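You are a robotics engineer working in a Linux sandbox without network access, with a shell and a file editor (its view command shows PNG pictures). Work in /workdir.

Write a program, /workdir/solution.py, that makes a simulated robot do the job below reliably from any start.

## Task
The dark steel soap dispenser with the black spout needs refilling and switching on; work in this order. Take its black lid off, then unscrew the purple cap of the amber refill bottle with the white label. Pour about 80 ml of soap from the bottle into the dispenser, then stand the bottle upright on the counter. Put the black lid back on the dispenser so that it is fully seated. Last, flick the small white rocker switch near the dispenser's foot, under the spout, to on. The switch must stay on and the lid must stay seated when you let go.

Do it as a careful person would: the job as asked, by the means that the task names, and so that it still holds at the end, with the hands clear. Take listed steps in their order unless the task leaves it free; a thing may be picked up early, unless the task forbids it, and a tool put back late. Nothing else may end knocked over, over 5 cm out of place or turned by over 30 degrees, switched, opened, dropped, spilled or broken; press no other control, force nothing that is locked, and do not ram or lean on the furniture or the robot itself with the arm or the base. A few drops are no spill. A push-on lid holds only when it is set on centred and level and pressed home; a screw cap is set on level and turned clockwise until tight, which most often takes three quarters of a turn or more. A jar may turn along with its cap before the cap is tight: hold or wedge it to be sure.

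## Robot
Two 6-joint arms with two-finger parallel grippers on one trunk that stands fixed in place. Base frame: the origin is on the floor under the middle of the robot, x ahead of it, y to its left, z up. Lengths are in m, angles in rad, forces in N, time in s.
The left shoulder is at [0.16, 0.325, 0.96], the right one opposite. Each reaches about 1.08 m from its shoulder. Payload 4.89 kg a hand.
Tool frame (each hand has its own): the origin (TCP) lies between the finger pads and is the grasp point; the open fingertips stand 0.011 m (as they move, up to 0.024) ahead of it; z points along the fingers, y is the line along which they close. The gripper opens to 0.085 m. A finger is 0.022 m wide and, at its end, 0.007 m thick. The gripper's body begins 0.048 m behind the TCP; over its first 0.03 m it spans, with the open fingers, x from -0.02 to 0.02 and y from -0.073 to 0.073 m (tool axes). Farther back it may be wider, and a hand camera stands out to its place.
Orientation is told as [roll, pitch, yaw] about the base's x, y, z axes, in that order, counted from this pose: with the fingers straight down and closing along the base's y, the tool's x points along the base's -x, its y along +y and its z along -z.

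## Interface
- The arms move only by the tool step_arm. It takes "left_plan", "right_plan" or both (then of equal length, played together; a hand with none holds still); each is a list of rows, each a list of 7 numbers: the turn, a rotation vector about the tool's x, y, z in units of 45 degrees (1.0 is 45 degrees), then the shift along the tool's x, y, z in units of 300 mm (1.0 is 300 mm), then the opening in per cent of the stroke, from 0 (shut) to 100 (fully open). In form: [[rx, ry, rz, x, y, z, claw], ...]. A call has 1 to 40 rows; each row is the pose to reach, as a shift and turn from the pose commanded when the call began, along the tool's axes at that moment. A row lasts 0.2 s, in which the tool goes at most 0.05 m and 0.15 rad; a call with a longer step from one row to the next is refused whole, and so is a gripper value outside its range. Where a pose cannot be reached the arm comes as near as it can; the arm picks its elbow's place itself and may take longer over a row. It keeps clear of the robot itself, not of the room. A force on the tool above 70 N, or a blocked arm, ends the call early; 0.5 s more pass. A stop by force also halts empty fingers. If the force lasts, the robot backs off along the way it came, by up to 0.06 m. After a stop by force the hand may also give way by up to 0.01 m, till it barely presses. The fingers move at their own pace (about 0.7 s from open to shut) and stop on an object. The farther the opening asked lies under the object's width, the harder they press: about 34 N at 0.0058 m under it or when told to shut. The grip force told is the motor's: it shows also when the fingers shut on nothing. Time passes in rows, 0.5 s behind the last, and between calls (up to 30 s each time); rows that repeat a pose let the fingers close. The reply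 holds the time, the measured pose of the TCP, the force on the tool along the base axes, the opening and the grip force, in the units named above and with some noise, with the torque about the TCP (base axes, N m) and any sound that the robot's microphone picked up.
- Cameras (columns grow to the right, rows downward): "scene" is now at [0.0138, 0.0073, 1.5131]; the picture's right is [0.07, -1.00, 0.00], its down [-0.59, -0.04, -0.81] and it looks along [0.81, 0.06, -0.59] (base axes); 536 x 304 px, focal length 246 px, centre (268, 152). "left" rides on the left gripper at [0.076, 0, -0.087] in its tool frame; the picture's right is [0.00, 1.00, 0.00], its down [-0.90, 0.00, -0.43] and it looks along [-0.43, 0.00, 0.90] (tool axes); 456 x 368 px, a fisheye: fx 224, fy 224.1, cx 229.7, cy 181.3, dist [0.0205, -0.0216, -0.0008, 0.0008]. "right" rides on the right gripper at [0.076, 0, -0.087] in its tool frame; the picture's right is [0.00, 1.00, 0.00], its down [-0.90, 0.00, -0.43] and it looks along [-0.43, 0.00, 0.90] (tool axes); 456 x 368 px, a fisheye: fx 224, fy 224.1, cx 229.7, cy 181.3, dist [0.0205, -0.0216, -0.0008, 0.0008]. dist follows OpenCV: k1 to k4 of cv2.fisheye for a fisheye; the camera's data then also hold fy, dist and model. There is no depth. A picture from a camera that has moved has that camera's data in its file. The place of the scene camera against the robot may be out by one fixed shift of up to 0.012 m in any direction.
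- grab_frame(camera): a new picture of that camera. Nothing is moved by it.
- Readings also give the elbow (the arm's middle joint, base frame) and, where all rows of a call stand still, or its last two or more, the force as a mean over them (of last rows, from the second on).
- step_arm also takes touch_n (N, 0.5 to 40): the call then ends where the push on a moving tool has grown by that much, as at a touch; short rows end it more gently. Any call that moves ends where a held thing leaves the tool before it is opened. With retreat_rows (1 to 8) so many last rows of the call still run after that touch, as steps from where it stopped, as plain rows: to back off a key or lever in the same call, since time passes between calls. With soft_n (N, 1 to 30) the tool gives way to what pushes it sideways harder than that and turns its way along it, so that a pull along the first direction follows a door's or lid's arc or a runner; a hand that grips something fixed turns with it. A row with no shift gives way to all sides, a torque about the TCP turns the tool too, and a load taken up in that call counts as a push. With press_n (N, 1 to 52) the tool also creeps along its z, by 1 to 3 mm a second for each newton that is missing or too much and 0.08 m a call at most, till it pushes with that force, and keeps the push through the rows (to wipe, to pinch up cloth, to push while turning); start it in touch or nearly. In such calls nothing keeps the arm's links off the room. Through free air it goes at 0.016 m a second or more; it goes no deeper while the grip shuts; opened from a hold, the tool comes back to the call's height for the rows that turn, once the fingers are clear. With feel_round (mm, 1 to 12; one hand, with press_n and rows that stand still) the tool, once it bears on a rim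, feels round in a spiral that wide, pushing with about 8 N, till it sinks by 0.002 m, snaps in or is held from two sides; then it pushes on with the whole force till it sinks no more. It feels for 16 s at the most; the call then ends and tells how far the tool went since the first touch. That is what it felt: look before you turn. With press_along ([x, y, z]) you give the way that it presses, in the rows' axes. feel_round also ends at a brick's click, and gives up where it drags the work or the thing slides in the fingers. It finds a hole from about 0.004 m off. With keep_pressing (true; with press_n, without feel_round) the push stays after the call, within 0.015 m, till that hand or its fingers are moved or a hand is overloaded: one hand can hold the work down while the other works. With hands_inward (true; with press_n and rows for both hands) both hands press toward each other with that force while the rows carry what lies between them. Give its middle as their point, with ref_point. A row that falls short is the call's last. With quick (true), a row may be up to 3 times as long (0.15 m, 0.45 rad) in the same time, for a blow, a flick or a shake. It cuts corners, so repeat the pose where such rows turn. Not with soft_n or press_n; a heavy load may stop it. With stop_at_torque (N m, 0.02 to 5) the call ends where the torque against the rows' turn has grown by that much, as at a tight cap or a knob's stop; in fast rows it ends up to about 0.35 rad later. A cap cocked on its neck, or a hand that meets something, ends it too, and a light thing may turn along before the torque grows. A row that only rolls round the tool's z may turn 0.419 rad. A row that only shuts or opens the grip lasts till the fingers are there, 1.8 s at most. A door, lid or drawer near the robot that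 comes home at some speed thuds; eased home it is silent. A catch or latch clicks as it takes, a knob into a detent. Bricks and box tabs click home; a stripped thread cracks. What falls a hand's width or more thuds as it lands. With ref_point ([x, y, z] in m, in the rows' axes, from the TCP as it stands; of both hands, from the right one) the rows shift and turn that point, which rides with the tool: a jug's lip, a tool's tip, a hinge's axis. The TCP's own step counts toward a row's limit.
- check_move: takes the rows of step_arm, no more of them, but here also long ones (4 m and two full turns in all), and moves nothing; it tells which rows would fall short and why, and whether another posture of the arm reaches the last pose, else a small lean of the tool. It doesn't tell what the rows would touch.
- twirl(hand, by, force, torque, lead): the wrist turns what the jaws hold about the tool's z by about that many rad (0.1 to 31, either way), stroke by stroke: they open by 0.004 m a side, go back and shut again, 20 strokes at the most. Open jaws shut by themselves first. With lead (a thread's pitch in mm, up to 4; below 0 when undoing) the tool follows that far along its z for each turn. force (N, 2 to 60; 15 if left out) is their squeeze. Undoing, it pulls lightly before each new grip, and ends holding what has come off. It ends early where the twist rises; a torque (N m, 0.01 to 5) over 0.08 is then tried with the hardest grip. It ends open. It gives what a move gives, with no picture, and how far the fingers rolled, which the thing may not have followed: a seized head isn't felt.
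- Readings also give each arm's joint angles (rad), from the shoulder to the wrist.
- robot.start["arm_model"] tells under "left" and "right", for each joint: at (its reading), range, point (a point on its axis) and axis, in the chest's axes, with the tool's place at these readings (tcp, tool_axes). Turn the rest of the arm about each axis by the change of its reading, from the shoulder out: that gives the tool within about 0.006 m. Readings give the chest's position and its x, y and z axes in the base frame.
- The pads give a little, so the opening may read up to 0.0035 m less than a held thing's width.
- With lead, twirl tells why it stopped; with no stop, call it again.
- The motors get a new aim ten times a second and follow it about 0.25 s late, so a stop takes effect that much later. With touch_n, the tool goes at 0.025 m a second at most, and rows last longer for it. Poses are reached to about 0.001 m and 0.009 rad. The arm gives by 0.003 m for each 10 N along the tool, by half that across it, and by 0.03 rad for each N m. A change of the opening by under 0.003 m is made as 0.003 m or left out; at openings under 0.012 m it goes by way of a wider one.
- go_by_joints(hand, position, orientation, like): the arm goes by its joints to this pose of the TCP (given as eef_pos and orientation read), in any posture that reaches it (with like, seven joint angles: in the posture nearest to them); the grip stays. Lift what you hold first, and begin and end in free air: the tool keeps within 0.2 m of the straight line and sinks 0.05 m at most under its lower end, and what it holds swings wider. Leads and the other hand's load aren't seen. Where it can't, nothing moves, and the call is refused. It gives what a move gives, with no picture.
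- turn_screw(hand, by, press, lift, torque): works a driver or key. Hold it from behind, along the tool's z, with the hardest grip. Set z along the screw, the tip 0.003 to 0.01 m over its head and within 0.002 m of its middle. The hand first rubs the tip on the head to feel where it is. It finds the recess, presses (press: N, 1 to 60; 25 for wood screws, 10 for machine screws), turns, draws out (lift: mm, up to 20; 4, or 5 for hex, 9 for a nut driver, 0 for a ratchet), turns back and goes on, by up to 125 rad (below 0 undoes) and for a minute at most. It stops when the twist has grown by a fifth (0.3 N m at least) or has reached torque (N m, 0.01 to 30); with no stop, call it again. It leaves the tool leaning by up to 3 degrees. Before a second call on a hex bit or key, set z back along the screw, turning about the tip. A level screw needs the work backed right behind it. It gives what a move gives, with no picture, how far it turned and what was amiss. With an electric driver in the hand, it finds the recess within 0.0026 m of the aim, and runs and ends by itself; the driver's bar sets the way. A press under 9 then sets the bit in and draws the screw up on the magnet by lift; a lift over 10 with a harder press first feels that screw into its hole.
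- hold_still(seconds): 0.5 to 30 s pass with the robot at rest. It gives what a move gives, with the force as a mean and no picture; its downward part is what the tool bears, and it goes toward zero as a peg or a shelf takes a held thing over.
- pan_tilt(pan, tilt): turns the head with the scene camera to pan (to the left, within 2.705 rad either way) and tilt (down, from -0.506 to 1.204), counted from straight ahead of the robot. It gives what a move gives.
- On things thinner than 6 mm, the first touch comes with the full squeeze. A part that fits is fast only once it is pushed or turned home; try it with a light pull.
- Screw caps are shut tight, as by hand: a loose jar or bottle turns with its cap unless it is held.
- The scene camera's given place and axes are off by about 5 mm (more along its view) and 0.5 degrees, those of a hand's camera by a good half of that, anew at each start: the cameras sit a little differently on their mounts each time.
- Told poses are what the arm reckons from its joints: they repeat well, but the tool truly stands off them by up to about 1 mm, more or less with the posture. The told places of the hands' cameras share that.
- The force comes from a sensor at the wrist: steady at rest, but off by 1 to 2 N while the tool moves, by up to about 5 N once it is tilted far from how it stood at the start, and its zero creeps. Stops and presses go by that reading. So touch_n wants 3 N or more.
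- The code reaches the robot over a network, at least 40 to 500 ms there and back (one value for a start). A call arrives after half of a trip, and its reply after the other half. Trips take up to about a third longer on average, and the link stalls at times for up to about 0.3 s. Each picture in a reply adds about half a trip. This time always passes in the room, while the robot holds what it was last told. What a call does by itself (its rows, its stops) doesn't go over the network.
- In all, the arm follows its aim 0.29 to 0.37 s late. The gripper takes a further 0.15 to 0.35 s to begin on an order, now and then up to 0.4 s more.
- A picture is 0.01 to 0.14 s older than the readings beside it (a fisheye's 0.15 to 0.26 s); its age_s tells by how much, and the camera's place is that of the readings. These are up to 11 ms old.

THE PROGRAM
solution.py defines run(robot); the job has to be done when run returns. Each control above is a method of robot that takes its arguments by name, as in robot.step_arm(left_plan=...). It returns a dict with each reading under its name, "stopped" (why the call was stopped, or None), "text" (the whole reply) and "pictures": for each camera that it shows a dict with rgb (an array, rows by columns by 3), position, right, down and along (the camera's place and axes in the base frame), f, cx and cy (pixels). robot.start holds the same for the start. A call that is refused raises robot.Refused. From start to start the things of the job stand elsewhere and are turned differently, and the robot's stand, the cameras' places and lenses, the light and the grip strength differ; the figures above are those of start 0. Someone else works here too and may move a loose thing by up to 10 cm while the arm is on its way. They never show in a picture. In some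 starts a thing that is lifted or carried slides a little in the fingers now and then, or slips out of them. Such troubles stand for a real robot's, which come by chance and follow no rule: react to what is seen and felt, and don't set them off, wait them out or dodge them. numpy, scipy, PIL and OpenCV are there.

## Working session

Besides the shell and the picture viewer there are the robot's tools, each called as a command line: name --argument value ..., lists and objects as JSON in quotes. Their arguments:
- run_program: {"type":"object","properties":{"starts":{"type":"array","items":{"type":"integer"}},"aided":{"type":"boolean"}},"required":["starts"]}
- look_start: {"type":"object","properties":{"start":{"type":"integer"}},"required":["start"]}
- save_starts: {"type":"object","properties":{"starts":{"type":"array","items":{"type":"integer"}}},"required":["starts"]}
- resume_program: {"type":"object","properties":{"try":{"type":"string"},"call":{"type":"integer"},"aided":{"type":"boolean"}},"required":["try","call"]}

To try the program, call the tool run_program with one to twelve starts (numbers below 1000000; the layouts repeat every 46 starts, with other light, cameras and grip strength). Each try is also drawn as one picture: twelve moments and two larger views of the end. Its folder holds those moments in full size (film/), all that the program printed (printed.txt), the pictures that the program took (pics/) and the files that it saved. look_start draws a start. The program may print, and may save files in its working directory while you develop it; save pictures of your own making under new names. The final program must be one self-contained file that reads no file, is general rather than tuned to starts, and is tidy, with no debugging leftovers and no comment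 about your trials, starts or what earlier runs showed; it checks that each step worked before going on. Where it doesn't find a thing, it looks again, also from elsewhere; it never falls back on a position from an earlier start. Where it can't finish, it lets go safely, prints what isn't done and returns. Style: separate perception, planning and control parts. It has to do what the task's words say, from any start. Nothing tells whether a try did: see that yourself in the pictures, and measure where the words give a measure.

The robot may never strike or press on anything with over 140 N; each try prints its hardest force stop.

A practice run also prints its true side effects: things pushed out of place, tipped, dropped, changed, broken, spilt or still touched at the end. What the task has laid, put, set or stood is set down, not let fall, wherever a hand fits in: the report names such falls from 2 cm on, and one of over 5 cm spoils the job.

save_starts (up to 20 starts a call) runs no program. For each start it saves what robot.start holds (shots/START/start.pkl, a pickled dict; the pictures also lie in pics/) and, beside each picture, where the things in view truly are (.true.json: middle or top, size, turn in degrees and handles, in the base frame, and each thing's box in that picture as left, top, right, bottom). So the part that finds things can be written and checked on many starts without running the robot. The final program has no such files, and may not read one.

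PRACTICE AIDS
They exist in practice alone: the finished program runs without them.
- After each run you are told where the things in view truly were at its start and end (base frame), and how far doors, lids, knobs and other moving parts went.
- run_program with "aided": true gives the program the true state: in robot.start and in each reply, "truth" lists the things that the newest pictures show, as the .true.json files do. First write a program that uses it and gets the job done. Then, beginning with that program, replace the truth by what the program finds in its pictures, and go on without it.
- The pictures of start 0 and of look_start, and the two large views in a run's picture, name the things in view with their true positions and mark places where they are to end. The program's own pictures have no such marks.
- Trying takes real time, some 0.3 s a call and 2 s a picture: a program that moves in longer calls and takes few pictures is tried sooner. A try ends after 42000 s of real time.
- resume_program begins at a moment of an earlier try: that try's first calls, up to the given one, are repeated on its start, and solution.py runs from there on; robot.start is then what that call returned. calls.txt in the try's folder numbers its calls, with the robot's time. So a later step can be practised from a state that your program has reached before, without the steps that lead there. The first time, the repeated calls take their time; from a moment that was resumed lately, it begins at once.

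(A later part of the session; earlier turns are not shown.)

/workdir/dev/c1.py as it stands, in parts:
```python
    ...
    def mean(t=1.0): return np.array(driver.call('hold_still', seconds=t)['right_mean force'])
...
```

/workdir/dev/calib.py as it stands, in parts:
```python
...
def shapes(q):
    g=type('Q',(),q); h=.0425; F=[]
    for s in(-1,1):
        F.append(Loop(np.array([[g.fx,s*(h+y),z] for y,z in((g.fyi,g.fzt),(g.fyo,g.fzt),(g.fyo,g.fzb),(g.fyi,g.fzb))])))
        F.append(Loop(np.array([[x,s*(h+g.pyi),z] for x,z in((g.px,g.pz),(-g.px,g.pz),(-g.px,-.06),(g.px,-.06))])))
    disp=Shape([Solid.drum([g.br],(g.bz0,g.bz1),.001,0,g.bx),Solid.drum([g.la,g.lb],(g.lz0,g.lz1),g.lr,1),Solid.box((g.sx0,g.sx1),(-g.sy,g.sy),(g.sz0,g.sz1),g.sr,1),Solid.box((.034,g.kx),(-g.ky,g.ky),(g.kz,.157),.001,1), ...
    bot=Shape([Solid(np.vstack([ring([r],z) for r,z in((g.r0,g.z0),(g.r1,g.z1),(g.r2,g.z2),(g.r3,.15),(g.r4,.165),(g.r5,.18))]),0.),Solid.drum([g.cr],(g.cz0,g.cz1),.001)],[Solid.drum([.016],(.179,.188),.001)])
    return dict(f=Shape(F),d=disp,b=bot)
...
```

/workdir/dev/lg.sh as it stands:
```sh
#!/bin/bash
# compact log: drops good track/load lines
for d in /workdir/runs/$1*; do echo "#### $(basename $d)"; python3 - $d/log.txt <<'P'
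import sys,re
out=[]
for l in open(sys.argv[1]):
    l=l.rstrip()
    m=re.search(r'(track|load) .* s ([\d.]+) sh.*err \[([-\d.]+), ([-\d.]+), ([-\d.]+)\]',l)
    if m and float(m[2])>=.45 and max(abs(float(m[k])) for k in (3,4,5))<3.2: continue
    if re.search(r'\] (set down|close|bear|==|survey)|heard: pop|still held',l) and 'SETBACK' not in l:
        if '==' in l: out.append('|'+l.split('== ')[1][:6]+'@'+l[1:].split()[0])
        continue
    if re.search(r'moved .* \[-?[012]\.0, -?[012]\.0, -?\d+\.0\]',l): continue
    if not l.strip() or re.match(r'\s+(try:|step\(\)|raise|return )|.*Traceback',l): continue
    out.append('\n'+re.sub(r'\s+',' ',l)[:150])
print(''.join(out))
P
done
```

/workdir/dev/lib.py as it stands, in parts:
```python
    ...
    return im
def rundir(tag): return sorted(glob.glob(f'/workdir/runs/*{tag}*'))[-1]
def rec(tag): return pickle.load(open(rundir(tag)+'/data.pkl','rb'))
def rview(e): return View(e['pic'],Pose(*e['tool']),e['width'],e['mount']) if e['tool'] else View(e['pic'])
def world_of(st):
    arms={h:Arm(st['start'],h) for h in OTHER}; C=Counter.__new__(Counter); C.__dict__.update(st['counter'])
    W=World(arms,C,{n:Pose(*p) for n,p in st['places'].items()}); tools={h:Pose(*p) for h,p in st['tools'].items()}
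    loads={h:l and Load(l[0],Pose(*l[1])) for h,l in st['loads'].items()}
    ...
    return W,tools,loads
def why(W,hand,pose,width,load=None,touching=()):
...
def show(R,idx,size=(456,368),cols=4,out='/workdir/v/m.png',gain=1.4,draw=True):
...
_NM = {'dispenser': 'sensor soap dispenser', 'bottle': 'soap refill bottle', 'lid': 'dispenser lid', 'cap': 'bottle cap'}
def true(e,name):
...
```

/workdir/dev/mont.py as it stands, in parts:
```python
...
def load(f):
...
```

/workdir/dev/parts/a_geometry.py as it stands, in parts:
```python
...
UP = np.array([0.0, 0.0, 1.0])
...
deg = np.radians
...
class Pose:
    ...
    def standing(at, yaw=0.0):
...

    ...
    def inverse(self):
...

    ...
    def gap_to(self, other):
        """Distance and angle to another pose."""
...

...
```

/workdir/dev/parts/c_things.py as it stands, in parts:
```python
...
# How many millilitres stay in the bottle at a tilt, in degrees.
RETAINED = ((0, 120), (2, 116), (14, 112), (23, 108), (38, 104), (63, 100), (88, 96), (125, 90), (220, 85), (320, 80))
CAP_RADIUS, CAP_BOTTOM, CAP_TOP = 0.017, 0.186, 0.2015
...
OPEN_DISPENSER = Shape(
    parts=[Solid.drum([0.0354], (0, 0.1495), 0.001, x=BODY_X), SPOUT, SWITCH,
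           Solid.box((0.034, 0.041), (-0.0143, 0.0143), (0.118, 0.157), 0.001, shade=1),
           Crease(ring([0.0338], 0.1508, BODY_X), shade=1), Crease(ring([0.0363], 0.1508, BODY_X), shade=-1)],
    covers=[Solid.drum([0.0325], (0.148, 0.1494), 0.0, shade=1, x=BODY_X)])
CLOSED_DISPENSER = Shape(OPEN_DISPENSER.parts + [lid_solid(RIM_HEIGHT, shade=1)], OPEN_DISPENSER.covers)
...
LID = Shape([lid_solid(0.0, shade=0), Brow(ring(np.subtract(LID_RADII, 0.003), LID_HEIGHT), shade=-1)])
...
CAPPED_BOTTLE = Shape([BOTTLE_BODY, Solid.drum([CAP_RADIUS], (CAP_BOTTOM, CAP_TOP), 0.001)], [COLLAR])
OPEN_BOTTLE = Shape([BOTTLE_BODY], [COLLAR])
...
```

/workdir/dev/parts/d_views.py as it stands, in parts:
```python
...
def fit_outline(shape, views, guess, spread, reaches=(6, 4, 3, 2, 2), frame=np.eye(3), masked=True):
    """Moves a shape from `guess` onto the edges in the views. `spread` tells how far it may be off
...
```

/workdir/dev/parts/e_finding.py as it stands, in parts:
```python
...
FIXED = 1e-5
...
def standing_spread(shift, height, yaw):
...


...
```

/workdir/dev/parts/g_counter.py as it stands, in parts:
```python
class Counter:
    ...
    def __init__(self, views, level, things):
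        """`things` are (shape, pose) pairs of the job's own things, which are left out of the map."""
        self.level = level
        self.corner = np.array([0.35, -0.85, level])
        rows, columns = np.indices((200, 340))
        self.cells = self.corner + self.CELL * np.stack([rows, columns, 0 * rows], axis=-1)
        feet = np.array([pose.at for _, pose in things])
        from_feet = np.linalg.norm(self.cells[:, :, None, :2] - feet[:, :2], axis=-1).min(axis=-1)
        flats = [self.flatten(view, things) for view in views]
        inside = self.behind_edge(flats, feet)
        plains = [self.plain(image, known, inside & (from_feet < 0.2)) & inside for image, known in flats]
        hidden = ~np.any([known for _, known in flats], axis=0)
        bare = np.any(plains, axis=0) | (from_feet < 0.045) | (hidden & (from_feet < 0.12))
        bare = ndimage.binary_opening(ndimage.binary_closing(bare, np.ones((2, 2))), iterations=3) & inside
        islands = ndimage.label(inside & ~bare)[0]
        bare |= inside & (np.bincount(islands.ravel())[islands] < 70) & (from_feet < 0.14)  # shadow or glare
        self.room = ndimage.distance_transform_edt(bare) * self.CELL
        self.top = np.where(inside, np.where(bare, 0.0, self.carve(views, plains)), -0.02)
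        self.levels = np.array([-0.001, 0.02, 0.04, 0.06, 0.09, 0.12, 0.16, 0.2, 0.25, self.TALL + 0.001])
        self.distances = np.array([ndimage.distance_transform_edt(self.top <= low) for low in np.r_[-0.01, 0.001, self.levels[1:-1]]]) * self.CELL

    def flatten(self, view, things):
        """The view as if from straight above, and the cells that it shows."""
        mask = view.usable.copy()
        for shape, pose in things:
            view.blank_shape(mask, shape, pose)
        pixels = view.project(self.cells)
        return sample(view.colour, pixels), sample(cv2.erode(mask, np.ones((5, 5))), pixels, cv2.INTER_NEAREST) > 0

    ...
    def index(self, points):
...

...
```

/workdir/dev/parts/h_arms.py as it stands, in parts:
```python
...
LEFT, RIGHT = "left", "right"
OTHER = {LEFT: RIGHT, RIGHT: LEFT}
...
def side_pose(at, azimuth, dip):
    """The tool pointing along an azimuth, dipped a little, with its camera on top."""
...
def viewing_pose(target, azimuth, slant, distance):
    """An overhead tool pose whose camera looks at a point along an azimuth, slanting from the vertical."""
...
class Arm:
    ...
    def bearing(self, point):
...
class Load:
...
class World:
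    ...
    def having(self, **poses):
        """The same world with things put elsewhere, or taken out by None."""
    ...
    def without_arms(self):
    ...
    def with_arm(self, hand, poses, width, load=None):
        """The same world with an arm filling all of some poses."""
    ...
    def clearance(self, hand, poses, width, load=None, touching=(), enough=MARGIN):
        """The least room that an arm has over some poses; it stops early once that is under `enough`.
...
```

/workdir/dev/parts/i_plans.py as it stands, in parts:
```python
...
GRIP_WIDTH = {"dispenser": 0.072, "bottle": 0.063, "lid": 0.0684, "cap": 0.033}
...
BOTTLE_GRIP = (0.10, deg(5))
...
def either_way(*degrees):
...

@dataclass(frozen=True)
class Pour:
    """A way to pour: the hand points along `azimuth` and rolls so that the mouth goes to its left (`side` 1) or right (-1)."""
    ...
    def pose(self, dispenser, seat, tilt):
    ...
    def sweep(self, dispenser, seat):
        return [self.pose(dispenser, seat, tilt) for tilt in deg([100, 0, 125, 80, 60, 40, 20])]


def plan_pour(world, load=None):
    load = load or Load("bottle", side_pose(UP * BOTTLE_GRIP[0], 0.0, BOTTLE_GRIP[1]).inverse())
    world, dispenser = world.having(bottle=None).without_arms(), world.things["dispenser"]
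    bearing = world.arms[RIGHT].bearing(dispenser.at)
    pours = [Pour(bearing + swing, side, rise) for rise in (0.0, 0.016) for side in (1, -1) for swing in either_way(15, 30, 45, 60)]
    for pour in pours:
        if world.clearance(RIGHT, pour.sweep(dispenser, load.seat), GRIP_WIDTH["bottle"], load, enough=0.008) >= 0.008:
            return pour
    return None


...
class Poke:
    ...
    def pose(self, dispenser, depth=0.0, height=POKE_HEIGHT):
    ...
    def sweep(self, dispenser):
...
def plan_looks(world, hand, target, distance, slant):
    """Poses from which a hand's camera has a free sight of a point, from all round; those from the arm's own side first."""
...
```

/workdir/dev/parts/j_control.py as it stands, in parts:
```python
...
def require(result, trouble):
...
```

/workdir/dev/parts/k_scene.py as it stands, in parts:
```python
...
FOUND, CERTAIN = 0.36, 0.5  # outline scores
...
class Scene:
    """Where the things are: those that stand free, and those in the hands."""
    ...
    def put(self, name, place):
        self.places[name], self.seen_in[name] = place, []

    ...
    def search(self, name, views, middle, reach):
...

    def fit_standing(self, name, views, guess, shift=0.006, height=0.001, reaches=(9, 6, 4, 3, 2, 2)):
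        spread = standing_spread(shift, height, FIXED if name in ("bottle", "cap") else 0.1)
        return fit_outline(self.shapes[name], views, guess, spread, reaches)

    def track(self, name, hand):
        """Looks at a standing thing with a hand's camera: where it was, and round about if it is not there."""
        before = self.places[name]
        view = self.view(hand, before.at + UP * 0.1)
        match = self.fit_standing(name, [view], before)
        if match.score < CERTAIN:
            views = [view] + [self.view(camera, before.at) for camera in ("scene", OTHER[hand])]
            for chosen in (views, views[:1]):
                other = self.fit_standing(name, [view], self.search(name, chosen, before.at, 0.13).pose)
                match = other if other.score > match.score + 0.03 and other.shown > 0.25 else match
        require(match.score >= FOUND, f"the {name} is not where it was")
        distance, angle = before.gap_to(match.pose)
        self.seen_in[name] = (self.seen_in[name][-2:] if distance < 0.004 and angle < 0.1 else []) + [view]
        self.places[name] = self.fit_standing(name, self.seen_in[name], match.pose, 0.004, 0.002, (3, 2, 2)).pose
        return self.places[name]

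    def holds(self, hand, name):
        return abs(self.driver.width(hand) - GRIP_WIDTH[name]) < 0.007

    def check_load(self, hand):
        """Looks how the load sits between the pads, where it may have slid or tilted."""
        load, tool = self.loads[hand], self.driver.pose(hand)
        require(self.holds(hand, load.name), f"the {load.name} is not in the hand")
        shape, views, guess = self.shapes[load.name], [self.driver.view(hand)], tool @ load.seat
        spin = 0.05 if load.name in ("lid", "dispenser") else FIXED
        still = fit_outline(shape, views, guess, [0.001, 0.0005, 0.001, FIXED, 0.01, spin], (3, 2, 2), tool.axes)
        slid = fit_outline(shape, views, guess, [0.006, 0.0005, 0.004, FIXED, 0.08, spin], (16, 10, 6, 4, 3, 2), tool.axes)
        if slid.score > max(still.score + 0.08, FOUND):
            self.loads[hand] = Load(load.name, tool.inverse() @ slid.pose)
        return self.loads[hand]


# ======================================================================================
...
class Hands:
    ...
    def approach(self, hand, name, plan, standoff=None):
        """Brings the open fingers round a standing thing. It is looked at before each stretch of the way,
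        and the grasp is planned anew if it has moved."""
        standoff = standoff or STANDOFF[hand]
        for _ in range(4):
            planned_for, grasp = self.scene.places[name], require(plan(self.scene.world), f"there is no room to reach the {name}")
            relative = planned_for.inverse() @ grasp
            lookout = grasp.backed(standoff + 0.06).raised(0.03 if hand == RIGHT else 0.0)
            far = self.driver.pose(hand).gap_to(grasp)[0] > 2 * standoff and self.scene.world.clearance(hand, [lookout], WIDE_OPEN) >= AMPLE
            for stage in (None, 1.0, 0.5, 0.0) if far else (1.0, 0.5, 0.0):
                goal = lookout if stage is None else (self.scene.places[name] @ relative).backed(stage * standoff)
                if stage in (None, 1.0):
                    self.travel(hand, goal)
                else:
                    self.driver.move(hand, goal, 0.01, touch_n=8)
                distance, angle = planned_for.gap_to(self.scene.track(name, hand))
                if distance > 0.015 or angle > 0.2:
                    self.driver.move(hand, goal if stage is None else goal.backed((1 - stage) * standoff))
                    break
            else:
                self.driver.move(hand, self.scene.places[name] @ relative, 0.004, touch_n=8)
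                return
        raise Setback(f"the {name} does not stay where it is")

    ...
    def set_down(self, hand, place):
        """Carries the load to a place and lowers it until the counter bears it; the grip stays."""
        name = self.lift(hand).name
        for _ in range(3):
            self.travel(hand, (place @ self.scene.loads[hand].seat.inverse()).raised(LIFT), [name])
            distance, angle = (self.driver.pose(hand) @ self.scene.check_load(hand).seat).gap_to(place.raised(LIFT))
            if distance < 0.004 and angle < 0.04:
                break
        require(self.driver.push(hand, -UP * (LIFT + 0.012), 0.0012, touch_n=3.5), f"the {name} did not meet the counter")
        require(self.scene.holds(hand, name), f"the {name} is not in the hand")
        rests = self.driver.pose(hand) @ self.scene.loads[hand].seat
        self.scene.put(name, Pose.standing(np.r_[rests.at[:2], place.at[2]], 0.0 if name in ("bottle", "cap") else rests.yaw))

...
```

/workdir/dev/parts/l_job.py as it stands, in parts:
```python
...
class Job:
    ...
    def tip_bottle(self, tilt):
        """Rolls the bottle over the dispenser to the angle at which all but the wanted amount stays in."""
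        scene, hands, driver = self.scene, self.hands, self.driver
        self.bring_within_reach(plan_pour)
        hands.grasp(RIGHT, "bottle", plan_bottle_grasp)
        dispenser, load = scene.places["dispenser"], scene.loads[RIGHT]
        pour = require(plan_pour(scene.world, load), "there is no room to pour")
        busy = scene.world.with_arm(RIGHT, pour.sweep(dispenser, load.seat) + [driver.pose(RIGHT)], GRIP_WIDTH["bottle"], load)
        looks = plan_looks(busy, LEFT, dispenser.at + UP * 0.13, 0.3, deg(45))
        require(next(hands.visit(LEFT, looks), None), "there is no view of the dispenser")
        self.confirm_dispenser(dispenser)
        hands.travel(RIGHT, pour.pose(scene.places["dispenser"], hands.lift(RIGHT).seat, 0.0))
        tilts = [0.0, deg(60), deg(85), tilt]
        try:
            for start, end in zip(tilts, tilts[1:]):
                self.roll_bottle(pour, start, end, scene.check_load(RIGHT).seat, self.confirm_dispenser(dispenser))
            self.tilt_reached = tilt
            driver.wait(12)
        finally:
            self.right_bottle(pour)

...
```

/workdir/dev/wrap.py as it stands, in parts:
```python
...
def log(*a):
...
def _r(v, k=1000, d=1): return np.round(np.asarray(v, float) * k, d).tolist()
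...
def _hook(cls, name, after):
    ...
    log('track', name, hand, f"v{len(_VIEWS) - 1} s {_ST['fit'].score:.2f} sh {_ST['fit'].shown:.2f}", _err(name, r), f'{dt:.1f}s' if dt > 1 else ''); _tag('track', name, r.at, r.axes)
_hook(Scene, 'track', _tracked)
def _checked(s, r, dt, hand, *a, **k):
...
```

run_program --starts '[0,8,13,1]' --aided true

```text
start 0: the program ran to its end; ended at 367 s after 169 calls; force stops 0; side effects: none; picture: runs/024_start0/film.png
truly, at the start (base frame, m): sensor soap dispenser middle [0.819, 0.033, 0.961], turned 40.0 degrees; soap refill bottle middle [0.745, -0.325, 0.974], turned 112.0 degrees; counter top [1.03, -0.33, 0.875], turned 180.0 degrees
truly, at the end (base frame, m): sensor soap dispenser middle [0.818, 0.034, 0.961], turned 40.0 degrees; soap refill bottle middle [0.842, -0.309, 0.974], turned 113.0 degrees; counter top [1.03, -0.33, 0.875], turned 180.0 degrees; dispenser lid middle [0.794, 0.063, 1.032], turned 39.0 degrees; bottle cap middle [0.705, 0.255, 0.883], turned 115.0 degrees; water jug middle [0.832, 0.478, 0.945], turned 20.0 degrees
truly, parts that move: care chest top drawer slides from 0 (shut) to 360 (open) mm: 0 at the start, 0 to 0 on the way, 0 at the end; care chest middle drawer slides from 0 (shut) to 360 (open) mm: 0 at the start, 0 to 0 on the way, 0 at the end; roller switch turns from -9 (shut) to 9 (open) degrees: -9 at the start, -9 to -9 on the way, -9 at the end; hair dryer switch slides from 0 (shut) to 22 (open) mm: 0 at the start, 0 to 0 on the way, 0 at the end; flosser dial turns from 0 (shut) to 160 (open) degrees: 0 at the start, 0 to 0 on the way, 0 at the end; jet button slides from 0 (shut) to 3 (open) mm: -0 at the start, -0 to -0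 on the way, -0 at the end; makeup chest top drawer slides from 0 (shut) to 360 (open) mm: 0 at the start, 0 to 0 on the way, 0 at the end; makeup chest middle drawer slides from 0 (shut) to 360 (open) mm: 0 at the start, 0 to 0 on the way, 0 at the end

start 8: the program ran to its end; ended at 423 s after 250 calls; force stops 0; side effects: none; picture: runs/024_start8/film.png
truly, at the start (base frame, m): sensor soap dispenser middle [0.722, 0.099, 0.961], turned -59.0 degrees; soap refill bottle middle [0.801, -0.17, 0.974], turned 153.0 degrees; counter top [1.03, -0.38, 0.875], turned 180.0 degrees; bottle cap middle [0.801, -0.17, 1.068], turned 153.0 degrees
truly, at the end (base frame, m): sensor soap dispenser middle [0.725, 0.098, 0.961], turned -58.0 degrees; soap refill bottle middle [0.797, -0.171, 0.974], turned 154.0 degrees; counter top [1.03, -0.38, 0.875], turned 180.0 degrees; dispenser switch middle [0.72, 0.096, 0.905], turned to 9.0 degrees (shut -9.0, open 9.0); dispenser lid middle [0.756, 0.118, 1.032], turned -57.0 degrees; water jug middle [0.832, 0.428, 0.945], turned 20.0 degrees; bottle cap middle [0.796, 0.31, 0.883], turned 101.0 degrees
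truly, parts that move: makeup chest top drawer slides from 0 (shut) to 360 (open) mm: 0 at the start, 0 to 0 on the way, 0 at the end; dispenser switch turns from -9 (shut) to 9 (open) degrees: -9 at the start, -9 to 9 on the way, 9 at the end; roller switch turns from -9 (shut) to 9 (open) degrees: -9 at the start, -9 to -9 on the way, -9 at the end; makeup chest middle drawer slides from 0 (shut) to 360 (open) mm: 0 at the start, 0 to 0 on the way, 0 at the end; care chest top drawer slides from 0 (shut) to 360 (open) mm: 0 at the start, 0 to 0 on the way, 0 at the end; care chest middle drawer slides from 0 (shut) to 360 (open) mm: 0 at the start, 0 to 0 on the way, 0 at the end; hair dryer switch slides from 0 (shut) to 22 (open) mm: 0 at the start, 0 to 0 on the way, 0 at the end; flosser dial turns from 0 (shut) to 160 (open) degrees: 0 at the start, 0 to 0 on the way, 0 at the end

start 13: the program ran to its end; ended at 503 s after 295 calls; force stops 0; side effects: none; picture: runs/024_start13/film.png
truly, at the start (base frame, m): sensor soap dispenser middle [0.764, 0.203, 0.961], turned 136.0 degrees; soap refill bottle middle [0.815, 0.001, 0.974], turned -30.0 degrees; counter top [1.03, -0.33, 0.875], turned -180.0 degrees; dispenser lid middle [0.738, 0.176, 1.032], turned 136.0 degrees
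truly, at the end (base frame, m): sensor soap dispenser middle [0.764, 0.201, 0.961], turned 132.0 degrees; soap refill bottle middle [0.817, -0.015, 0.974], turned -108.0 degrees; counter top [1.03, -0.33, 0.875], turned -180.0 degrees; dispenser lid middle [0.737, 0.175, 1.032], turned 131.0 degrees; water jug middle [0.832, 0.478, 0.945], turned 20.0 degrees; bottle cap middle [0.816, 0.338, 0.883], turned -128.0 degrees
truly, parts that move: care chest top drawer slides from 0 (shut) to 360 (open) mm: 0 at the start, 0 to 0 on the way, 0 at the end; care chest middle drawer slides from 0 (shut) to 360 (open) mm: 0 at the start, 0 to 0 on the way, 0 at the end; dispenser switch turns from -9 (shut) to 9 (open) degrees: -9 at the start, -9 to 9 on the way, 9 at the end; makeup chest top drawer slides from 0 (shut) to 360 (open) mm: 0 at the start, 0 to 0 on the way, 0 at the end; roller switch turns from -9 (shut) to 9 (open) degrees: -9 at the start, -9 to -9 on the way, -9 at the end; makeup chest middle drawer slides from 0 (shut) to 360 (open) mm: 0 at the start, 0 to 0 on the way, 0 at the end; roller set lid turns from 0 (shut) to 100 (open) degrees: -0 at the start, -0 to -0 on the way, -0 at the end; flosser dial turns from 0 (shut) to 160 (open) degrees: 0 at the start, 0 to 0 on the way, 0 at the end

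start 1: the program ran to its end; ended at 433 s after 220 calls; force stops 0; side effects: none; picture: runs/024_start1/film.png
truly, at the start (base frame, m): sensor soap dispenser middle [0.812, 0.047, 0.961], turned 5.0 degrees; soap refill bottle middle [0.736, -0.115, 0.974], turned -24.0 degrees; counter top [1.03, -0.38, 0.875], turned -180.0 degrees; bottle cap middle [0.736, -0.115, 1.068], turned -24.0 degrees
truly, at the end (base frame, m): sensor soap dispenser middle [0.812, 0.046, 0.961], turned 4.0 degrees; soap refill bottle middle [0.721, -0.04, 0.974], turned -17.0 degrees; counter top [1.03, -0.38, 0.875], turned -180.0 degrees; water jug middle [0.832, 0.428, 0.945], turned 20.0 degrees; bottle cap middle [0.718, 0.165, 0.883], turned -83.0 degrees; dispenser lid middle [0.786, 0.221, 0.882], turned 49.0 degrees
truly, parts that move: care chest top drawer slides from 0 (shut) to 360 (open) mm: 0 at the start, 0 to 0 on the way, 0 at the end; dispenser switch turns from -9 (shut) to 9 (open) degrees: -9 at the start, -9 to -9 on the way, -9 at the end; care chest middle drawer slides from 0 (shut) to 360 (open) mm: 0 at the start, 0 to 0 on the way, 0 at the end; roller switch turns from -9 (shut) to 9 (open) degrees: -9 at the start, -9 to -9 on the way, -9 at the end; hair dryer switch slides from 0 (shut) to 22 (open) mm: 0 at the start, 0 to 0 on the way, 0 at the end; jet button slides from 0 (shut) to 3 (open) mm: -0 at the start, -0 to -0 on the way, -0 at the end; flosser dial turns from 0 (shut) to 160 (open) degrees: 0 at the start, 0 to 0 on the way, 0 at the end; makeup chest top drawer slides from 0 (shut) to 360 (open) mm: 0 at the start, 0 to 0 on the way, 0 at the end
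Stopped: there is no view of the dispenser. Not done: pour the soap and stand the bottle on the counter; put the lid back on; flick the switch on; leave the dispenser where it stood, with the hands clear.
```

```bash
cd /workdir/dev; ./lg.sh 024
```

```text
#### 024_start0
|find_t@0|take_l@12|unscre@42
[46 96] gauge 33.7 12.4 v17|pour_s@76
[85 195] load bottle v33 s 0.58 sh 0.39 w 0.0616 err [3.6, -1.3, -1.0] yaw lean 59.9 seat [-101.3, -0.7, 9.7]
[88 199] load bottle v35 s 0.74 sh 0.38 w 0.0616 err [3.6, -1.8, -1.4] yaw lean 85.3 seat [-101.3, -0.7, 9.7]
[94 227] tipped 115.2
[95 227] load bottle v37 s 0.67 sh 0.39 w 0.0616 err [4.1, -0.2, -1.9] yaw lean 0.1 seat [-101.3, -0.7, 9.7]
[97 232] load bottle v38 s 0.65 sh 0.40 w 0.0616 err [4.1, 1.2, -1.2] yaw lean 0.1 seat [-101.3, -0.7, 9.7]
[107 251] gauge 15.6 1.0 v41|seat_l@108
[121 274] load lid v47 s 0.42 sh 0.93 w 0.0684 err [-0.2, -0.2, -1.0] yaw 2.8 lean 0.0 seat [-1.3, 0.0, 21.8]
[126 282] track dispenser left v50 s 0.53 sh 0.82 err [0.4, -0.8, -3.6] yaw 0.1 lean 0.0
[137 298] step_arm None ['heard: snap']|switch@143
[161 349] step_arm stopped in row 25 (right hand): the force on the tool changed by as much as was asked; the ['heard: click']
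[162 351] poke -68.0 10 0.0 True|put_di@165
[168 362] track dispenser left v59 s 0.42 sh 0.77 err [-0.6, 0.7, 0.7] yaw 0.1 lean 0.0
#### 024_start1
|find_t@0|take_l@12
[23 42] moved soap refill bottle [0.0, 3.0, 1.0] -24.0 -24.0
[23 42] moved bottle cap [0.0, 5.0, 0.0] -24.0 -24.0
[24 48] moved bottle cap [2.0, -4.0, 0.0] -24.0 -24.0
[36 76] load lid v15 s 0.79 sh 0.87 w 0.0677 err [-0.5, 0.6, -3.2] yaw 0.4 lean 0.5 seat [-6.5, 0.3, 26.1]
[37 76] load lid v16 s 0.81 sh 0.87 w 0.0677 err [-0.5, 0.6, -3.2] yaw 0.4 lean 0.5 seat [-6.5, 0.3, 26.1]
[43 89] track lid left v18 s 0.81 sh 1.00 err [0.2, 0.0, -3.4] yaw -2.2 lean 0.0
[45 92] moved bottle cap [-3.0, -2.0, -1.0] -24.0 -24.0|unscre@46
[48 104] track bottle right v19 s 0.65 sh 1.00 err [3.7, -1.4, -1.3] yaw lean 0.0
[64 135] gauge 33.4 4.2 v26|pour_s@96
[96 216] SETBACK there is no view of the dispenser ['pour_soap', 'tip_bottle']
[109 246] find dispenser True s 0.70 err [2.4, -0.7, -1.7] yaw 2.2 lean 0.0
[115 255] find bottle True s 0.81 err [4.2, -1.4, -2.0] yaw lean 0.0
[121 263] find lid True s 0.66 err [1.7, 0.1, -1.9] yaw 8.6 lean 0.0
[127 271] find cap True s 0.92 err [4.0, -0.2, -2.1] yaw lean 0.0
[127 271] recovered|pour_s@127
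[129 274] track bottle right v55 s 0.73 sh 1.00 err [3.6, -1.6, -0.9] yaw lean 0.0
[137 288] SETBACK there is no view of the dispenser ['pour_soap', 'tip_bottle']
[149 314] find dispenser True s 0.70 err [2.3, -0.7, -1.5] yaw 2.1 lean 0.0
[155 323] find bottle True s 0.81 err [3.4, -1.1, -2.1] yaw lean 0.0
[161 331] find lid True s 0.68 err [3.0, 1.5, -1.9] yaw 176.2 lean 0.0
[167 339] find cap True s 0.90 err [3.5, 0.0, -2.1] yaw lean 0.0
[167 339] recovered|pour_s@167
[169 342] track bottle right v75 s 0.72 sh 1.00 err [3.4, -1.4, -0.7] yaw lean 0.0
[177 356] SETBACK there is no view of the dispenser ['pour_soap', 'tip_bottle']
[189 382] find dispenser True s 0.70 err [2.0, -0.7, -1.2] yaw 2.0 lean 0.0
[195 391] find bottle True s 0.80 err [3.8, -1.5, -2.3] yaw lean 0.0
[201 399] find lid True s 0.67 err [2.9, 1.0, -2.0] yaw 174.7 lean 0.0
[207 407] find cap True s 0.92 err [3.7, -0.0, -2.1] yaw lean 0.0
[207 407] recovered|pour_s@207
[209 410] track bottle right v95 s 0.72 sh 1.00 err [4.0, -1.7, -1.4] yaw lean 0.0
[217 424] SETBACK there is no view of the dispenser ['pour_soap', 'tip_bottle']
#### 024_start13
|find_t@0|take_l@12|unscre@46
[62 104] gauge 30.8 1.7 v25
[72 117] moved bottle cap [3.0, 0.0, 1.0] -31.0 -30.0
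[74 120] load bottle v30 s 0.43 sh 0.46 w 0.0632 err [1.6, 1.7, 1.7] yaw lean 2.0 seat [-98.0, 1.0, 8.8]
[95 156] gauge 33.6 2.4 v38
[105 169] moved bottle cap [3.0, -1.0, 1.0] -111.0 -110.0|pour_s@131
[149 275] tipped 115.3
[170 308] gauge 11.0 2.2 v70
[192 337] load bottle v81 s 0.43 sh 0.33 w 0.0612 err [1.2, -1.1, 2.4] yaw lean 85.3 seat [-101.1, 1.7, 8.2]
[198 363] tipped 119.1
[219 396] gauge 14.6 0.2 v90|seat_l@219
[236 415] track dispenser left v99 s 0.49 sh 0.80 err [0.0, 0.7, -3.9] yaw 0.1 lean 0.0 2.7s
[239 420] track dispenser left v101 s 0.52 sh 0.79 err [0.2, 0.6, -4.8] yaw -0.8 lean 0.0
[242 422] track dispenser left v103 s 0.47 sh 0.70 err [0.7, 1.3, -3.3] yaw -0.9 lean 0.0
[251 433] step_arm None ['heard: snap']|switch@256
[266 452] load dispenser v108 s 0.44 sh 0.58 w 0.0721 err [1.2, 1.7, 5.5] yaw 1.6 lean 0.1 seat [2.3, 0.0, 133.7]
[268 455] load dispenser v109 s 0.61 sh 0.54 w 0.0721 err [1.6, -5.8, 3.8] yaw 0.1 lean 3.6 seat [10.5, -0.0, 134.3]
[271 459] carried disp to [-0.0, 0.0, 0.0] 60.0
[281 479] step_arm stopped in row 17 (right hand): the force on the tool changed by as much as was asked; the ['heard: click']
[282 481] poke 78.0 10 0.0 True|put_di@286
[291 497] carried disp to [0.0, 0.0, 0.0] 0.0
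#### 024_start8
|find_t@0|take_l@12
[37 55] track dispenser right v15 s 0.50 sh 0.93 err [-58.3, 100.5, -0.2] yaw -127.9 lean 0.0 3.4s
[49 75] track dispenser right v21 s 0.44 sh 0.82 err [0.7, -1.6, -0.0] yaw -7.1 lean 0.0|unscre@75
[79 123] gauge 34.4 11.8 v33|pour_s@109
[127 235] tipped 114.5
[138 251] gauge 11.5 5.8 v56
[150 266] load bottle v61 s 0.61 sh 0.44 w 0.0617 err [3.8, 0.9, -1.1] yaw lean 0.8 seat [-99.3, -0.8, 11.6]
[164 302] tipped 118.1
[177 320] gauge 14.8 0.3 v72|seat_l@178
[193 344] track dispenser left v79 s 0.61 sh 0.80 err [-0.4, -0.8, -4.5] yaw -0.2 lean 0.0
[196 346] track dispenser left v81 s 0.59 sh 0.79 err [-0.3, -0.9, -4.4] yaw -0.2 lean 0.0
[199 347] track dispenser left v83 s 0.56 sh 0.73 err [-0.6, -1.2, -4.5] yaw -0.4 lean 0.0
[207 357] step_arm None ['heard: snap']|switch@214
[227 382] carried disp to [0.0, -0.0, -0.0] 15.0
[236 399] step_arm stopped in row 20 (right hand): the force on the tool changed by as much as was asked; the ['heard: click']
[237 401] poke -58.0 10 0.0 True|put_di@241
[246 414] carried disp to [0.0, 0.0, 0.0] 0.0
```

```bash
cd /workdir/dev; grep -E "^\[(3[3-9]|4[0-9]) " /workdir/runs/024_start8/log.txt | cut -c1-110; cat > /tmp/a.py <<'E'
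exec(open('/workdir/dev/lib.py').read())
R=rec('024_start8'); R2=rec('024_start13')
R['views']=R['views'][:22]+[R2['views'][i] for i in (108,109,37,38)]
for i in (13,19): R['views'][i]['tags']=R['views'][i+2]['tags']
show(R,[12,13,16,19,22,23,24,25],cols=4,size=(340,274))
E
python3 /tmp/a.py
```

```text
[33 52] track dispenser right v12 s 0.52 sh 0.98 err [0.3, -1.0, -0.2] yaw -0.8 lean 0.0 
[37 55] track dispenser right v15 s 0.50 sh 0.93 err [-58.3, 100.5, -0.2] yaw -127.9 lean 0.0 3.4s
[42 62] track dispenser right v18 s 0.72 sh 0.81 err [-0.8, -0.4, -0.1] yaw -0.9 lean 0.0 3.2s
[45 69] track dispenser right v19 s 0.60 sh 0.92 err [0.7, -0.3, -0.6] yaw -0.7 lean 0.0 
[47 72] track dispenser right v20 s 0.55 sh 0.94 err [0.6, -1.0, -0.5] yaw -1.0 lean 0.0 
[49 75] track dispenser right v21 s 0.44 sh 0.82 err [0.7, -1.6, -0.0] yaw -7.1 lean 0.0 
```

View /workdir/v/m.png

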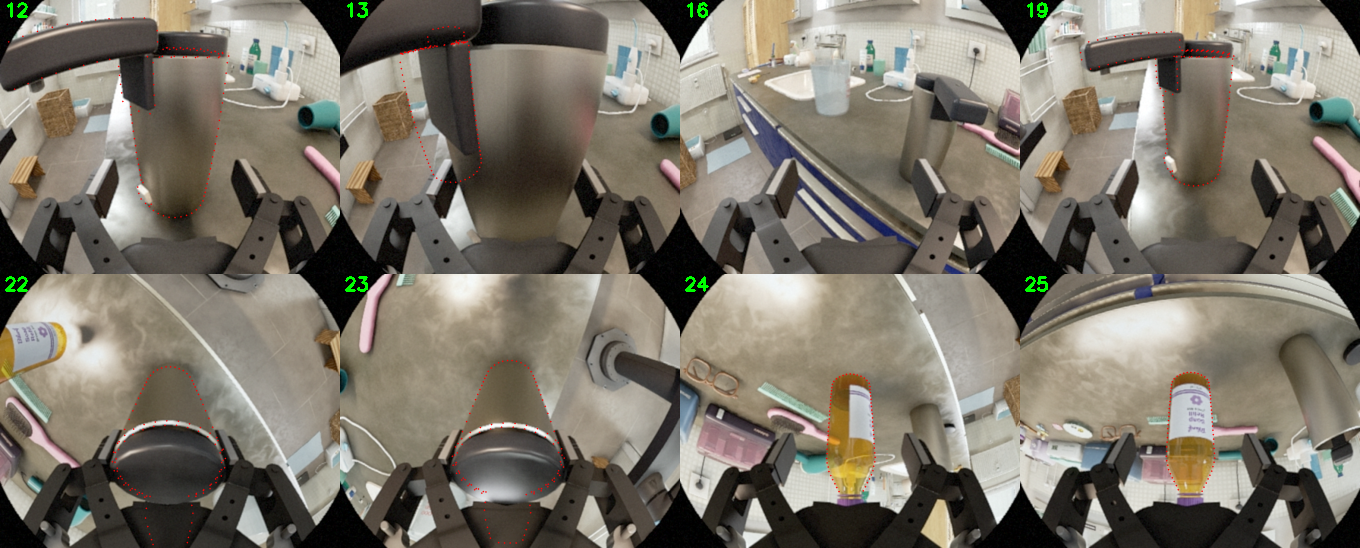

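```bash
cd /workdir/dev; cat > /tmp/a.py <<'E'
exec(open('/workdir/dev/lib.py').read())
R=rec('024_start1'); st=[s for n,k,s in R['states'] if k=='setback'][0]
W,tools,loads=world_of(st); d=W.things['dispenser']; load=loads[RIGHT]; pour=plan_pour(W,load); print(pour, W.arms[RIGHT].bearing(d.at), d.at, W.things['bottle'].at)
busy=W.with_arm(RIGHT,pour.sweep(d,load.seat)+[tools[RIGHT]],.063,load)
for dist,sl in ((.3,45),(.36,45),(.3,30),(.3,60),(.4,55)): print(dist,sl,len(plan_looks(busy,LEFT,d.at+UP*.13,dist,deg(sl))),len(plan_looks(busy,LEFT,d.at+UP*.09,dist,deg(sl))))
for sw in either_way(50,80,25):
    p=viewing_pose(d.at+UP*.13,W.arms[LEFT].bearing(d.at)+sw,deg(45),.3); print(np.degrees(sw),why(busy,LEFT,p,.085))
import collections
res=collections.defaultdict(list)
for tag in ('024_start0','024_start1','024_start8','024_start13'):
    R=rec(tag); lidoff=False
    for i,e in enumerate(R['views']):
        for t in e.get('tags',[]):
            if t[0]=='track' and _NM[t[1]] in e['truth'] and e['camera']!='scene' and not (e['step']=='seat_lid' and e['camera']=='right'):
                v=rview(e); T=true(e,t[1]); p=Pose(*t[2:])
                if np.linalg.norm(p.at-T.at)>.01: continue
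                sh={'dispenser':OPEN_DISPENSER if e['step'] in('pour_soap','seat_lid') else CLOSED_DISPENSER,'bottle':OPEN_BOTTLE if e['step']=='pour_soap' else CAPPED_BOTTLE,'lid':LID}[t[1]]
                g=Pose(np.r_[p.at[:2],.875],p.axes); yaw=FIXED if t[1]=='bottle' else .1
                out=[fit_outline(sh,[v],g,standing_spread(.004,h,yaw),(3,2,2)).pose.at-T.at for h in (FIXED,.004)]
                res[t[1],e['camera'],tag[4:]].append(np.r_[np.linalg.norm(out[0][:2]),np.linalg.norm(out[1][:2]),out[1][2],np.linalg.norm((p.at-T.at)[:2])]*1000)
for k in sorted(res): print(k,len(res[k]),'pinned/free/z/logged',np.mean(res[k],0).round(1),'zsd',np.std(res[k],0)[2].round(1))
E
python3 /tmp/a.py
```

```text
Traceback (most recent call last):
  File "/tmp/a.py", line 2, in <module>
    R=rec('024_start1'); st=[s for n,k,s in R['states'] if k=='setback'][0]
                            ~~~~~~~~~~~~~~~~~~~~~~~~~~~~~~~~~~~~~~~~~~~~^^^
IndexError: list index out of range
```

```bash
cd /workdir/dev; sed -i "s#/workdir/runs/\*{tag}\*#/workdir/runs/*{tag}#" lib.py; python3 /tmp/a.py
```

```text
Pour(azimuth=np.float64(0.5912640129941975), side=-1, rise=0.0) 0.5912640129941975 [0.8094 0.0831 0.8744] [ 0.7172 -0.035   0.8744]
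0.3 45 0 0
0.36 45 0 0
0.3 30 0 0
0.3 60 0 1
0.4 55 0 1
0.0 {'slack': 0.073, 'top': (0.278, 34), 'clutter': (0.216, 30), 'dispenser': (0.138, 35), 'lid': (0.268, 34), 'bottle': (0.122, 35), 'cap': (0.261, 34), 'other': (-0.028, 34)}
50.0 {'slack': 0.057, 'top': (0.278, 34), 'clutter': (0.282, 35), 'dispenser': (0.123, 35), 'lid': (0.298, 34), 'bottle': (0.074, 35), 'cap': (0.272, 34), 'other': (-0.051, 24)}
-50.0 {'slack': 0.072, 'top': (0.278, 34), 'clutter': (0.113, 24), 'dispenser': (0.14, 35), 'lid': (0.264, 34), 'bottle': (0.199, 35), 'cap': (0.262, 35), 'other': (-0.037, 35)}
80.0 unreachable
-80.0 unreachable
25.0 {'slack': 0.064, 'top': (0.278, 34), 'clutter': (0.267, 34), 'dispenser': (0.138, 35), 'lid': (0.28, 34), 'bottle': (0.088, 35), 'cap': (0.263, 34), 'other': (-0.013, 24)}
-25.0 {'slack': 0.077, 'top': (0.278, 34), 'clutter': (0.174, 30), 'dispenser': (0.139, 35), 'lid': (0.264, 34), 'bottle': (0.162, 35), 'cap': (0.262, 35), 'other': (-0.012, 34)}
('bottle', 'left', 'start0') 3 pinned/free/z/logged [0.7 0.6 0.2 0.7] zsd 0.2
('bottle', 'left', 'start1') 8 pinned/free/z/logged [ 0.9  1.  -0.4  0.8] zsd 0.4
('bottle', 'left', 'start13') 15 pinned/free/z/logged [ 0.8  1.3 -1.5  0.8] zsd 0.7
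('bottle', 'left', 'start8') 3 pinned/free/z/logged [0.5 0.9 1.8 1. ] zsd 0.3
('bottle', 'right', 'start0') 8 pinned/free/z/logged [ 1.4  1.6 -0.2  1.7] zsd 0.8
('bottle', 'right', 'start1') 19 pinned/free/z/logged [2.7 2.4 0.8 2.6] zsd 0.4
('bottle', 'right', 'start13') 26 pinned/free/z/logged [1.2 1.2 0.1 1. ] zsd 0.7
('bottle', 'right', 'start8') 17 pinned/free/z/logged [ 1.4  1.4 -0.7  1.3] zsd 0.5
('dispenser', 'left', 'start0') 14 pinned/free/z/logged [ 1.   0.9 -0.6  1.1] zsd 1.1
('dispenser', 'left', 'start1') 5 pinned/free/z/logged [ 1.1  1.  -0.1  0.7] zsd 0.6
('dispenser', 'left', 'start13') 18 pinned/free/z/logged [ 0.8  0.8 -0.7  1.1] zsd 0.7
('dispenser', 'left', 'start8') 20 pinned/free/z/logged [ 1.3  1.5 -0.6  1.5] zsd 1.4
('dispenser', 'right', 'start0') 6 pinned/free/z/logged [0.6 0.7 0.7 0.5] zsd 0.4
('dispenser', 'right', 'start1') 3 pinned/free/z/logged [2.1 2.1 1.6 2.2] zsd 0.7
('dispenser', 'right', 'start13') 6 pinned/free/z/logged [2.3 2.7 0.9 2.6] zsd 0.6
('dispenser', 'right', 'start8') 7 pinned/free/z/logged [ 1.3  1.3 -0.4  1. ] zsd 0.5
('lid', 'left', 'start0') 5 pinned/free/z/logged [ 1.   1.3 -0.9  1.1] zsd 1.5
('lid', 'left', 'start1') 1 pinned/free/z/logged [ 1.   0.2 -3.4  0.2] zsd 0.0
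('lid', 'left', 'start13') 4 pinned/free/z/logged [0.9 1.2 1.  1.1] zsd 0.4
('lid', 'left', 'start8') 4 pinned/free/z/logged [0.7 0.9 0.3 0.8] zsd 0.8
('lid', 'right', 'start13') 1 pinned/free/z/logged [1.  0.7 0.2 1. ] zsd 0.0
('lid', 'right', 'start8') 1 pinned/free/z/logged [2.7 2.  0.7 1.2] zsd 0.0
```

```bash
cd /workdir/dev; grep -h survey /workdir/runs/02[34]_*/log.txt | grep -o "err \[[^]]*\]" | awk -F'[],]' '{printf "%s ", $3}'; echo; python3 - <<'E'
def sub(f,a,b,n=1):
    s=open(f).read(); assert s.count(a)>=1,(f,a); 
    if n==1: assert s.count(a)==1,(f,a,s.count(a))
    open(f,'w').write(s.replace(a,b))
f='parts/k_scene.py'
s=open(f).read(); a=s.index('    def fit_standing('); b=s.index('    def holds(')
s=s[:a]+'''    def fit_standing(self, name, views, guess, shift=0.006, height=0.001, reaches=(9, 6, 4, 3, 2, 2)):
        spread = standing_spread(shift, height, FIXED if name in ("bottle", "cap") else 0.1)
        return fit_outline(self.shapes[name], views, self.counter.under(guess), spread, reaches)

    def look_about(self, name, hand, view, match):
        """Weighs a doubtful match against the best ones round about, with the help of the other cameras."""
        before = self.places[name]
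        others = [self.view(camera, before.at) for camera in ("scene", OTHER[hand])]
        guesses = [self.search(name, views, before.at, 0.13).pose for views in ([view] + others, [view])]
        rivals = [self.fit_standing(name, [view], guess) for guess in guesses]

        def support(candidate):
            seconds = [self.fit_standing(name, [other], candidate.pose, reaches=(4, 3, 2)) for other in others]
            return candidate.score + np.mean([second.score if second.shown > 0.4 else FOUND for second in seconds]) + 0.06 * (candidate is match)

        return max([match] + [rival for rival in rivals if rival.shown > 0.25], key=support)

    def track(self, name, hand, close=False):
        """Looks at a standing thing with a hand's camera: where it was, and round about if it is not there.
        From `close` by, where little of it shows, only a certain match counts."""
        before = self.places[name]
        view = self.view(hand, before.at + UP * 0.1)
        match = self.fit_standing(name, [view], before)
        if match.score < CERTAIN:
            if close:
                return before
            match = self.look_about(name, hand, view, match)
        require(match.score >= FOUND, f"the {name} is not where it was")
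        if hand == RIGHT and match.score >= CERTAIN:
            self.counter.note_level(self.fit_standing(name, [view], match.pose, 0.004, 0.004, (3, 2, 2)).pose.at[2])
        distance, angle = before.gap_to(match.pose)
        self.seen_in[name] = (self.seen_in[name][-2:] if distance < 0.004 and angle < 0.1 else []) + [view]
        self.places[name] = self.counter.under(self.fit_standing(name, self.seen_in[name], match.pose, 0.004, 0.0005, (3, 2, 2)).pose)
        return self.places[name]

'''+s[b:]
open(f,'w').write(s)
sub(f,'planned_for.gap_to(self.scene.track(name, hand))','planned_for.gap_to(self.scene.track(name, hand, close=stage == 0))')
sub(f,'''        self.places[name], self.seen_in[name] = place, []''','''        self.places[name], self.seen_in[name] = self.counter.under(place), []''')
sub(f,'Pose.standing(np.r_[rests.at[:2], place.at[2]], 0.0','Pose.standing(rests.at, 0.0')
sub(f,'if slid.score > max(still.score + 0.08, FOUND):','if slid.score > max(still.score + (0.15 if still.score > 0.42 else 0.08), FOUND):')
f='parts/g_counter.py'
sub(f,'''        self.level = level
''','''        self.level, self.level_readings = level, [level]
''')
sub(f,'''    def flatten(self''','''    def note_level(self, level):
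        self.level_readings.append(level)
        self.level = float(np.median(self.level_readings))

    def under(self, pose):
        """The pose at the height of the counter's top."""
        return Pose(np.r_[pose.at[:2], self.level], pose.axes)

    def flatten(self''')
f='parts/i_plans.py'
s=open(f).read(); a=s.index('def plan_pour('); b=s.index('@dataclass(frozen=True)\nclass Poke')
s=s[:a]+'''def possible_pours(world, load):
    world, dispenser = world.having(bottle=None).without_arms(), world.things["dispenser"]
    bearing = world.arms[RIGHT].bearing(dispenser.at)
    pours = [Pour(bearing + swing, side, rise) for rise in (0.0, 0.016) for side in (1, -1) for swing in either_way(15, 30, 45, 60)]
    return (pour for pour in pours if world.clearance(RIGHT, pour.sweep(dispenser, load.seat), GRIP_WIDTH["bottle"], load, enough=0.008) >= 0.008)


def plan_pour(world):
    return next(possible_pours(world, Load("bottle", side_pose(UP * BOTTLE_GRIP[0], 0.0, BOTTLE_GRIP[1]).inverse())), None)


def plan_watched_pour(world, load, tool):
    """A pour for the bottle held at `tool`, and poses from which the other hand can watch the dispenser meanwhile."""
    dispenser = world.things["dispenser"]
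    for pour in possible_pours(world, load):
        busy = world.with_arm(RIGHT, pour.sweep(dispenser, load.seat) + [tool], GRIP_WIDTH["bottle"], load)
        looks = [look for distance, slant in ((0.32, 48), (0.4, 60), (0.48, 45))
                 for look in plan_looks(busy, LEFT, dispenser.at + UP * 0.1, distance, deg(slant))]
        if looks:
            return pour, looks
    return None


'''+s[b:]
open(f,'w').write(s)
sub(f,'deg([100, 0, 125, 80, 60, 40, 20])','deg([100, 0, 126, 80, 60, 40, 20])')
f='parts/l_job.py'
sub(f,'''        dispenser, load = scene.places["dispenser"], scene.loads[RIGHT]
        pour = require(plan_pour(scene.world, load), "there is no room to pour")
        busy = scene.world.with_arm(RIGHT, pour.sweep(dispenser, load.seat) + [driver.pose(RIGHT)], GRIP_WIDTH["bottle"], load)
        looks = plan_looks(busy, LEFT, dispenser.at + UP * 0.13, 0.3, deg(45))
''','''        dispenser = scene.places["dispenser"]
        pour, looks = require(plan_watched_pour(scene.world, scene.loads[RIGHT], driver.pose(RIGHT)), "there is no room to pour")
''')
sub('parts/c_things.py','((0, 120), (2, 116), (14, 112), (23, 108)','((1, 125), (4, 121), (7, 118), (12, 115), (16, 112), (24, 108)')
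f='wrap.py'
sub(f,"_hook(Scene, 'track', _tracked)","""_look = Scene.look_about
def _la(s, name, hand, view, match):
    r = _look(s, name, hand, view, match); log('about', name, hand, f'v{len(_VIEWS) - 3} {match.score:.2f} -> {r.score:.2f}', _r(r.pose.at - s.places[name].at, d=0)); return r
Scene.look_about = _la
_hook(Scene, 'track', _tracked)""")
E
sed -i "s/float(m\[2\])>=.45 and max(abs(float(m\[k\])) for k in (3,4,5))<3.2/float(m[2])>=.4 and max(abs(float(m[k])) for k in (3,4,5))<(4.5 if 'bottle' in l else 3.2)/" lg.sh
python3 - <<'E'
s=open('/workdir/dev/lg.sh').read()
s=s.replace("""    if re.search(r'moved .* \\[-?[012]\\.0, -?[012]\\.0, -?\\d+\\.0\\]',l): continue""","""    if re.search(r'moved .* \\[-?[0-4]\\.0, -?[0-4]\\.0, -?\\d\\.0\\]',l): continue
    if 'about' in l and re.search(r'\\[-?[0-4]\\.0, -?[0-4]\\.0, -?\\d\\.0\\]',l) and float(re.search(r'-> ([\\d.]+)',l)[1])>=.42: continue
    if 'heard' in l and ('snap' in l or 'click' in l) and 'thud' not in l: out.append(' '+re.search(r'heard: ([^\\']*)',l)[1]); continue
    if re.search(r'\\] (gauge|tipped|poke|carried)',l): out.append(' '+l.split('] ',1)[1]); continue""")
open('/workdir/dev/lg.sh','w').write(s)
E
./build.sh wrap.py
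```

```text
 -2.3  -1.7  0.3  1.4  -2.7  -2.2  -0.1  1.5  0.5  -0.6  -1.1  0.1  -3.3  -2.6  -1.2  -0.1  -2.6  -0.4  -2.4  -0.8  -0.2  0.8  -2.7  -1.4  0.9  1.2  1.5  1.5 
2088 /workdir/solution.py
```

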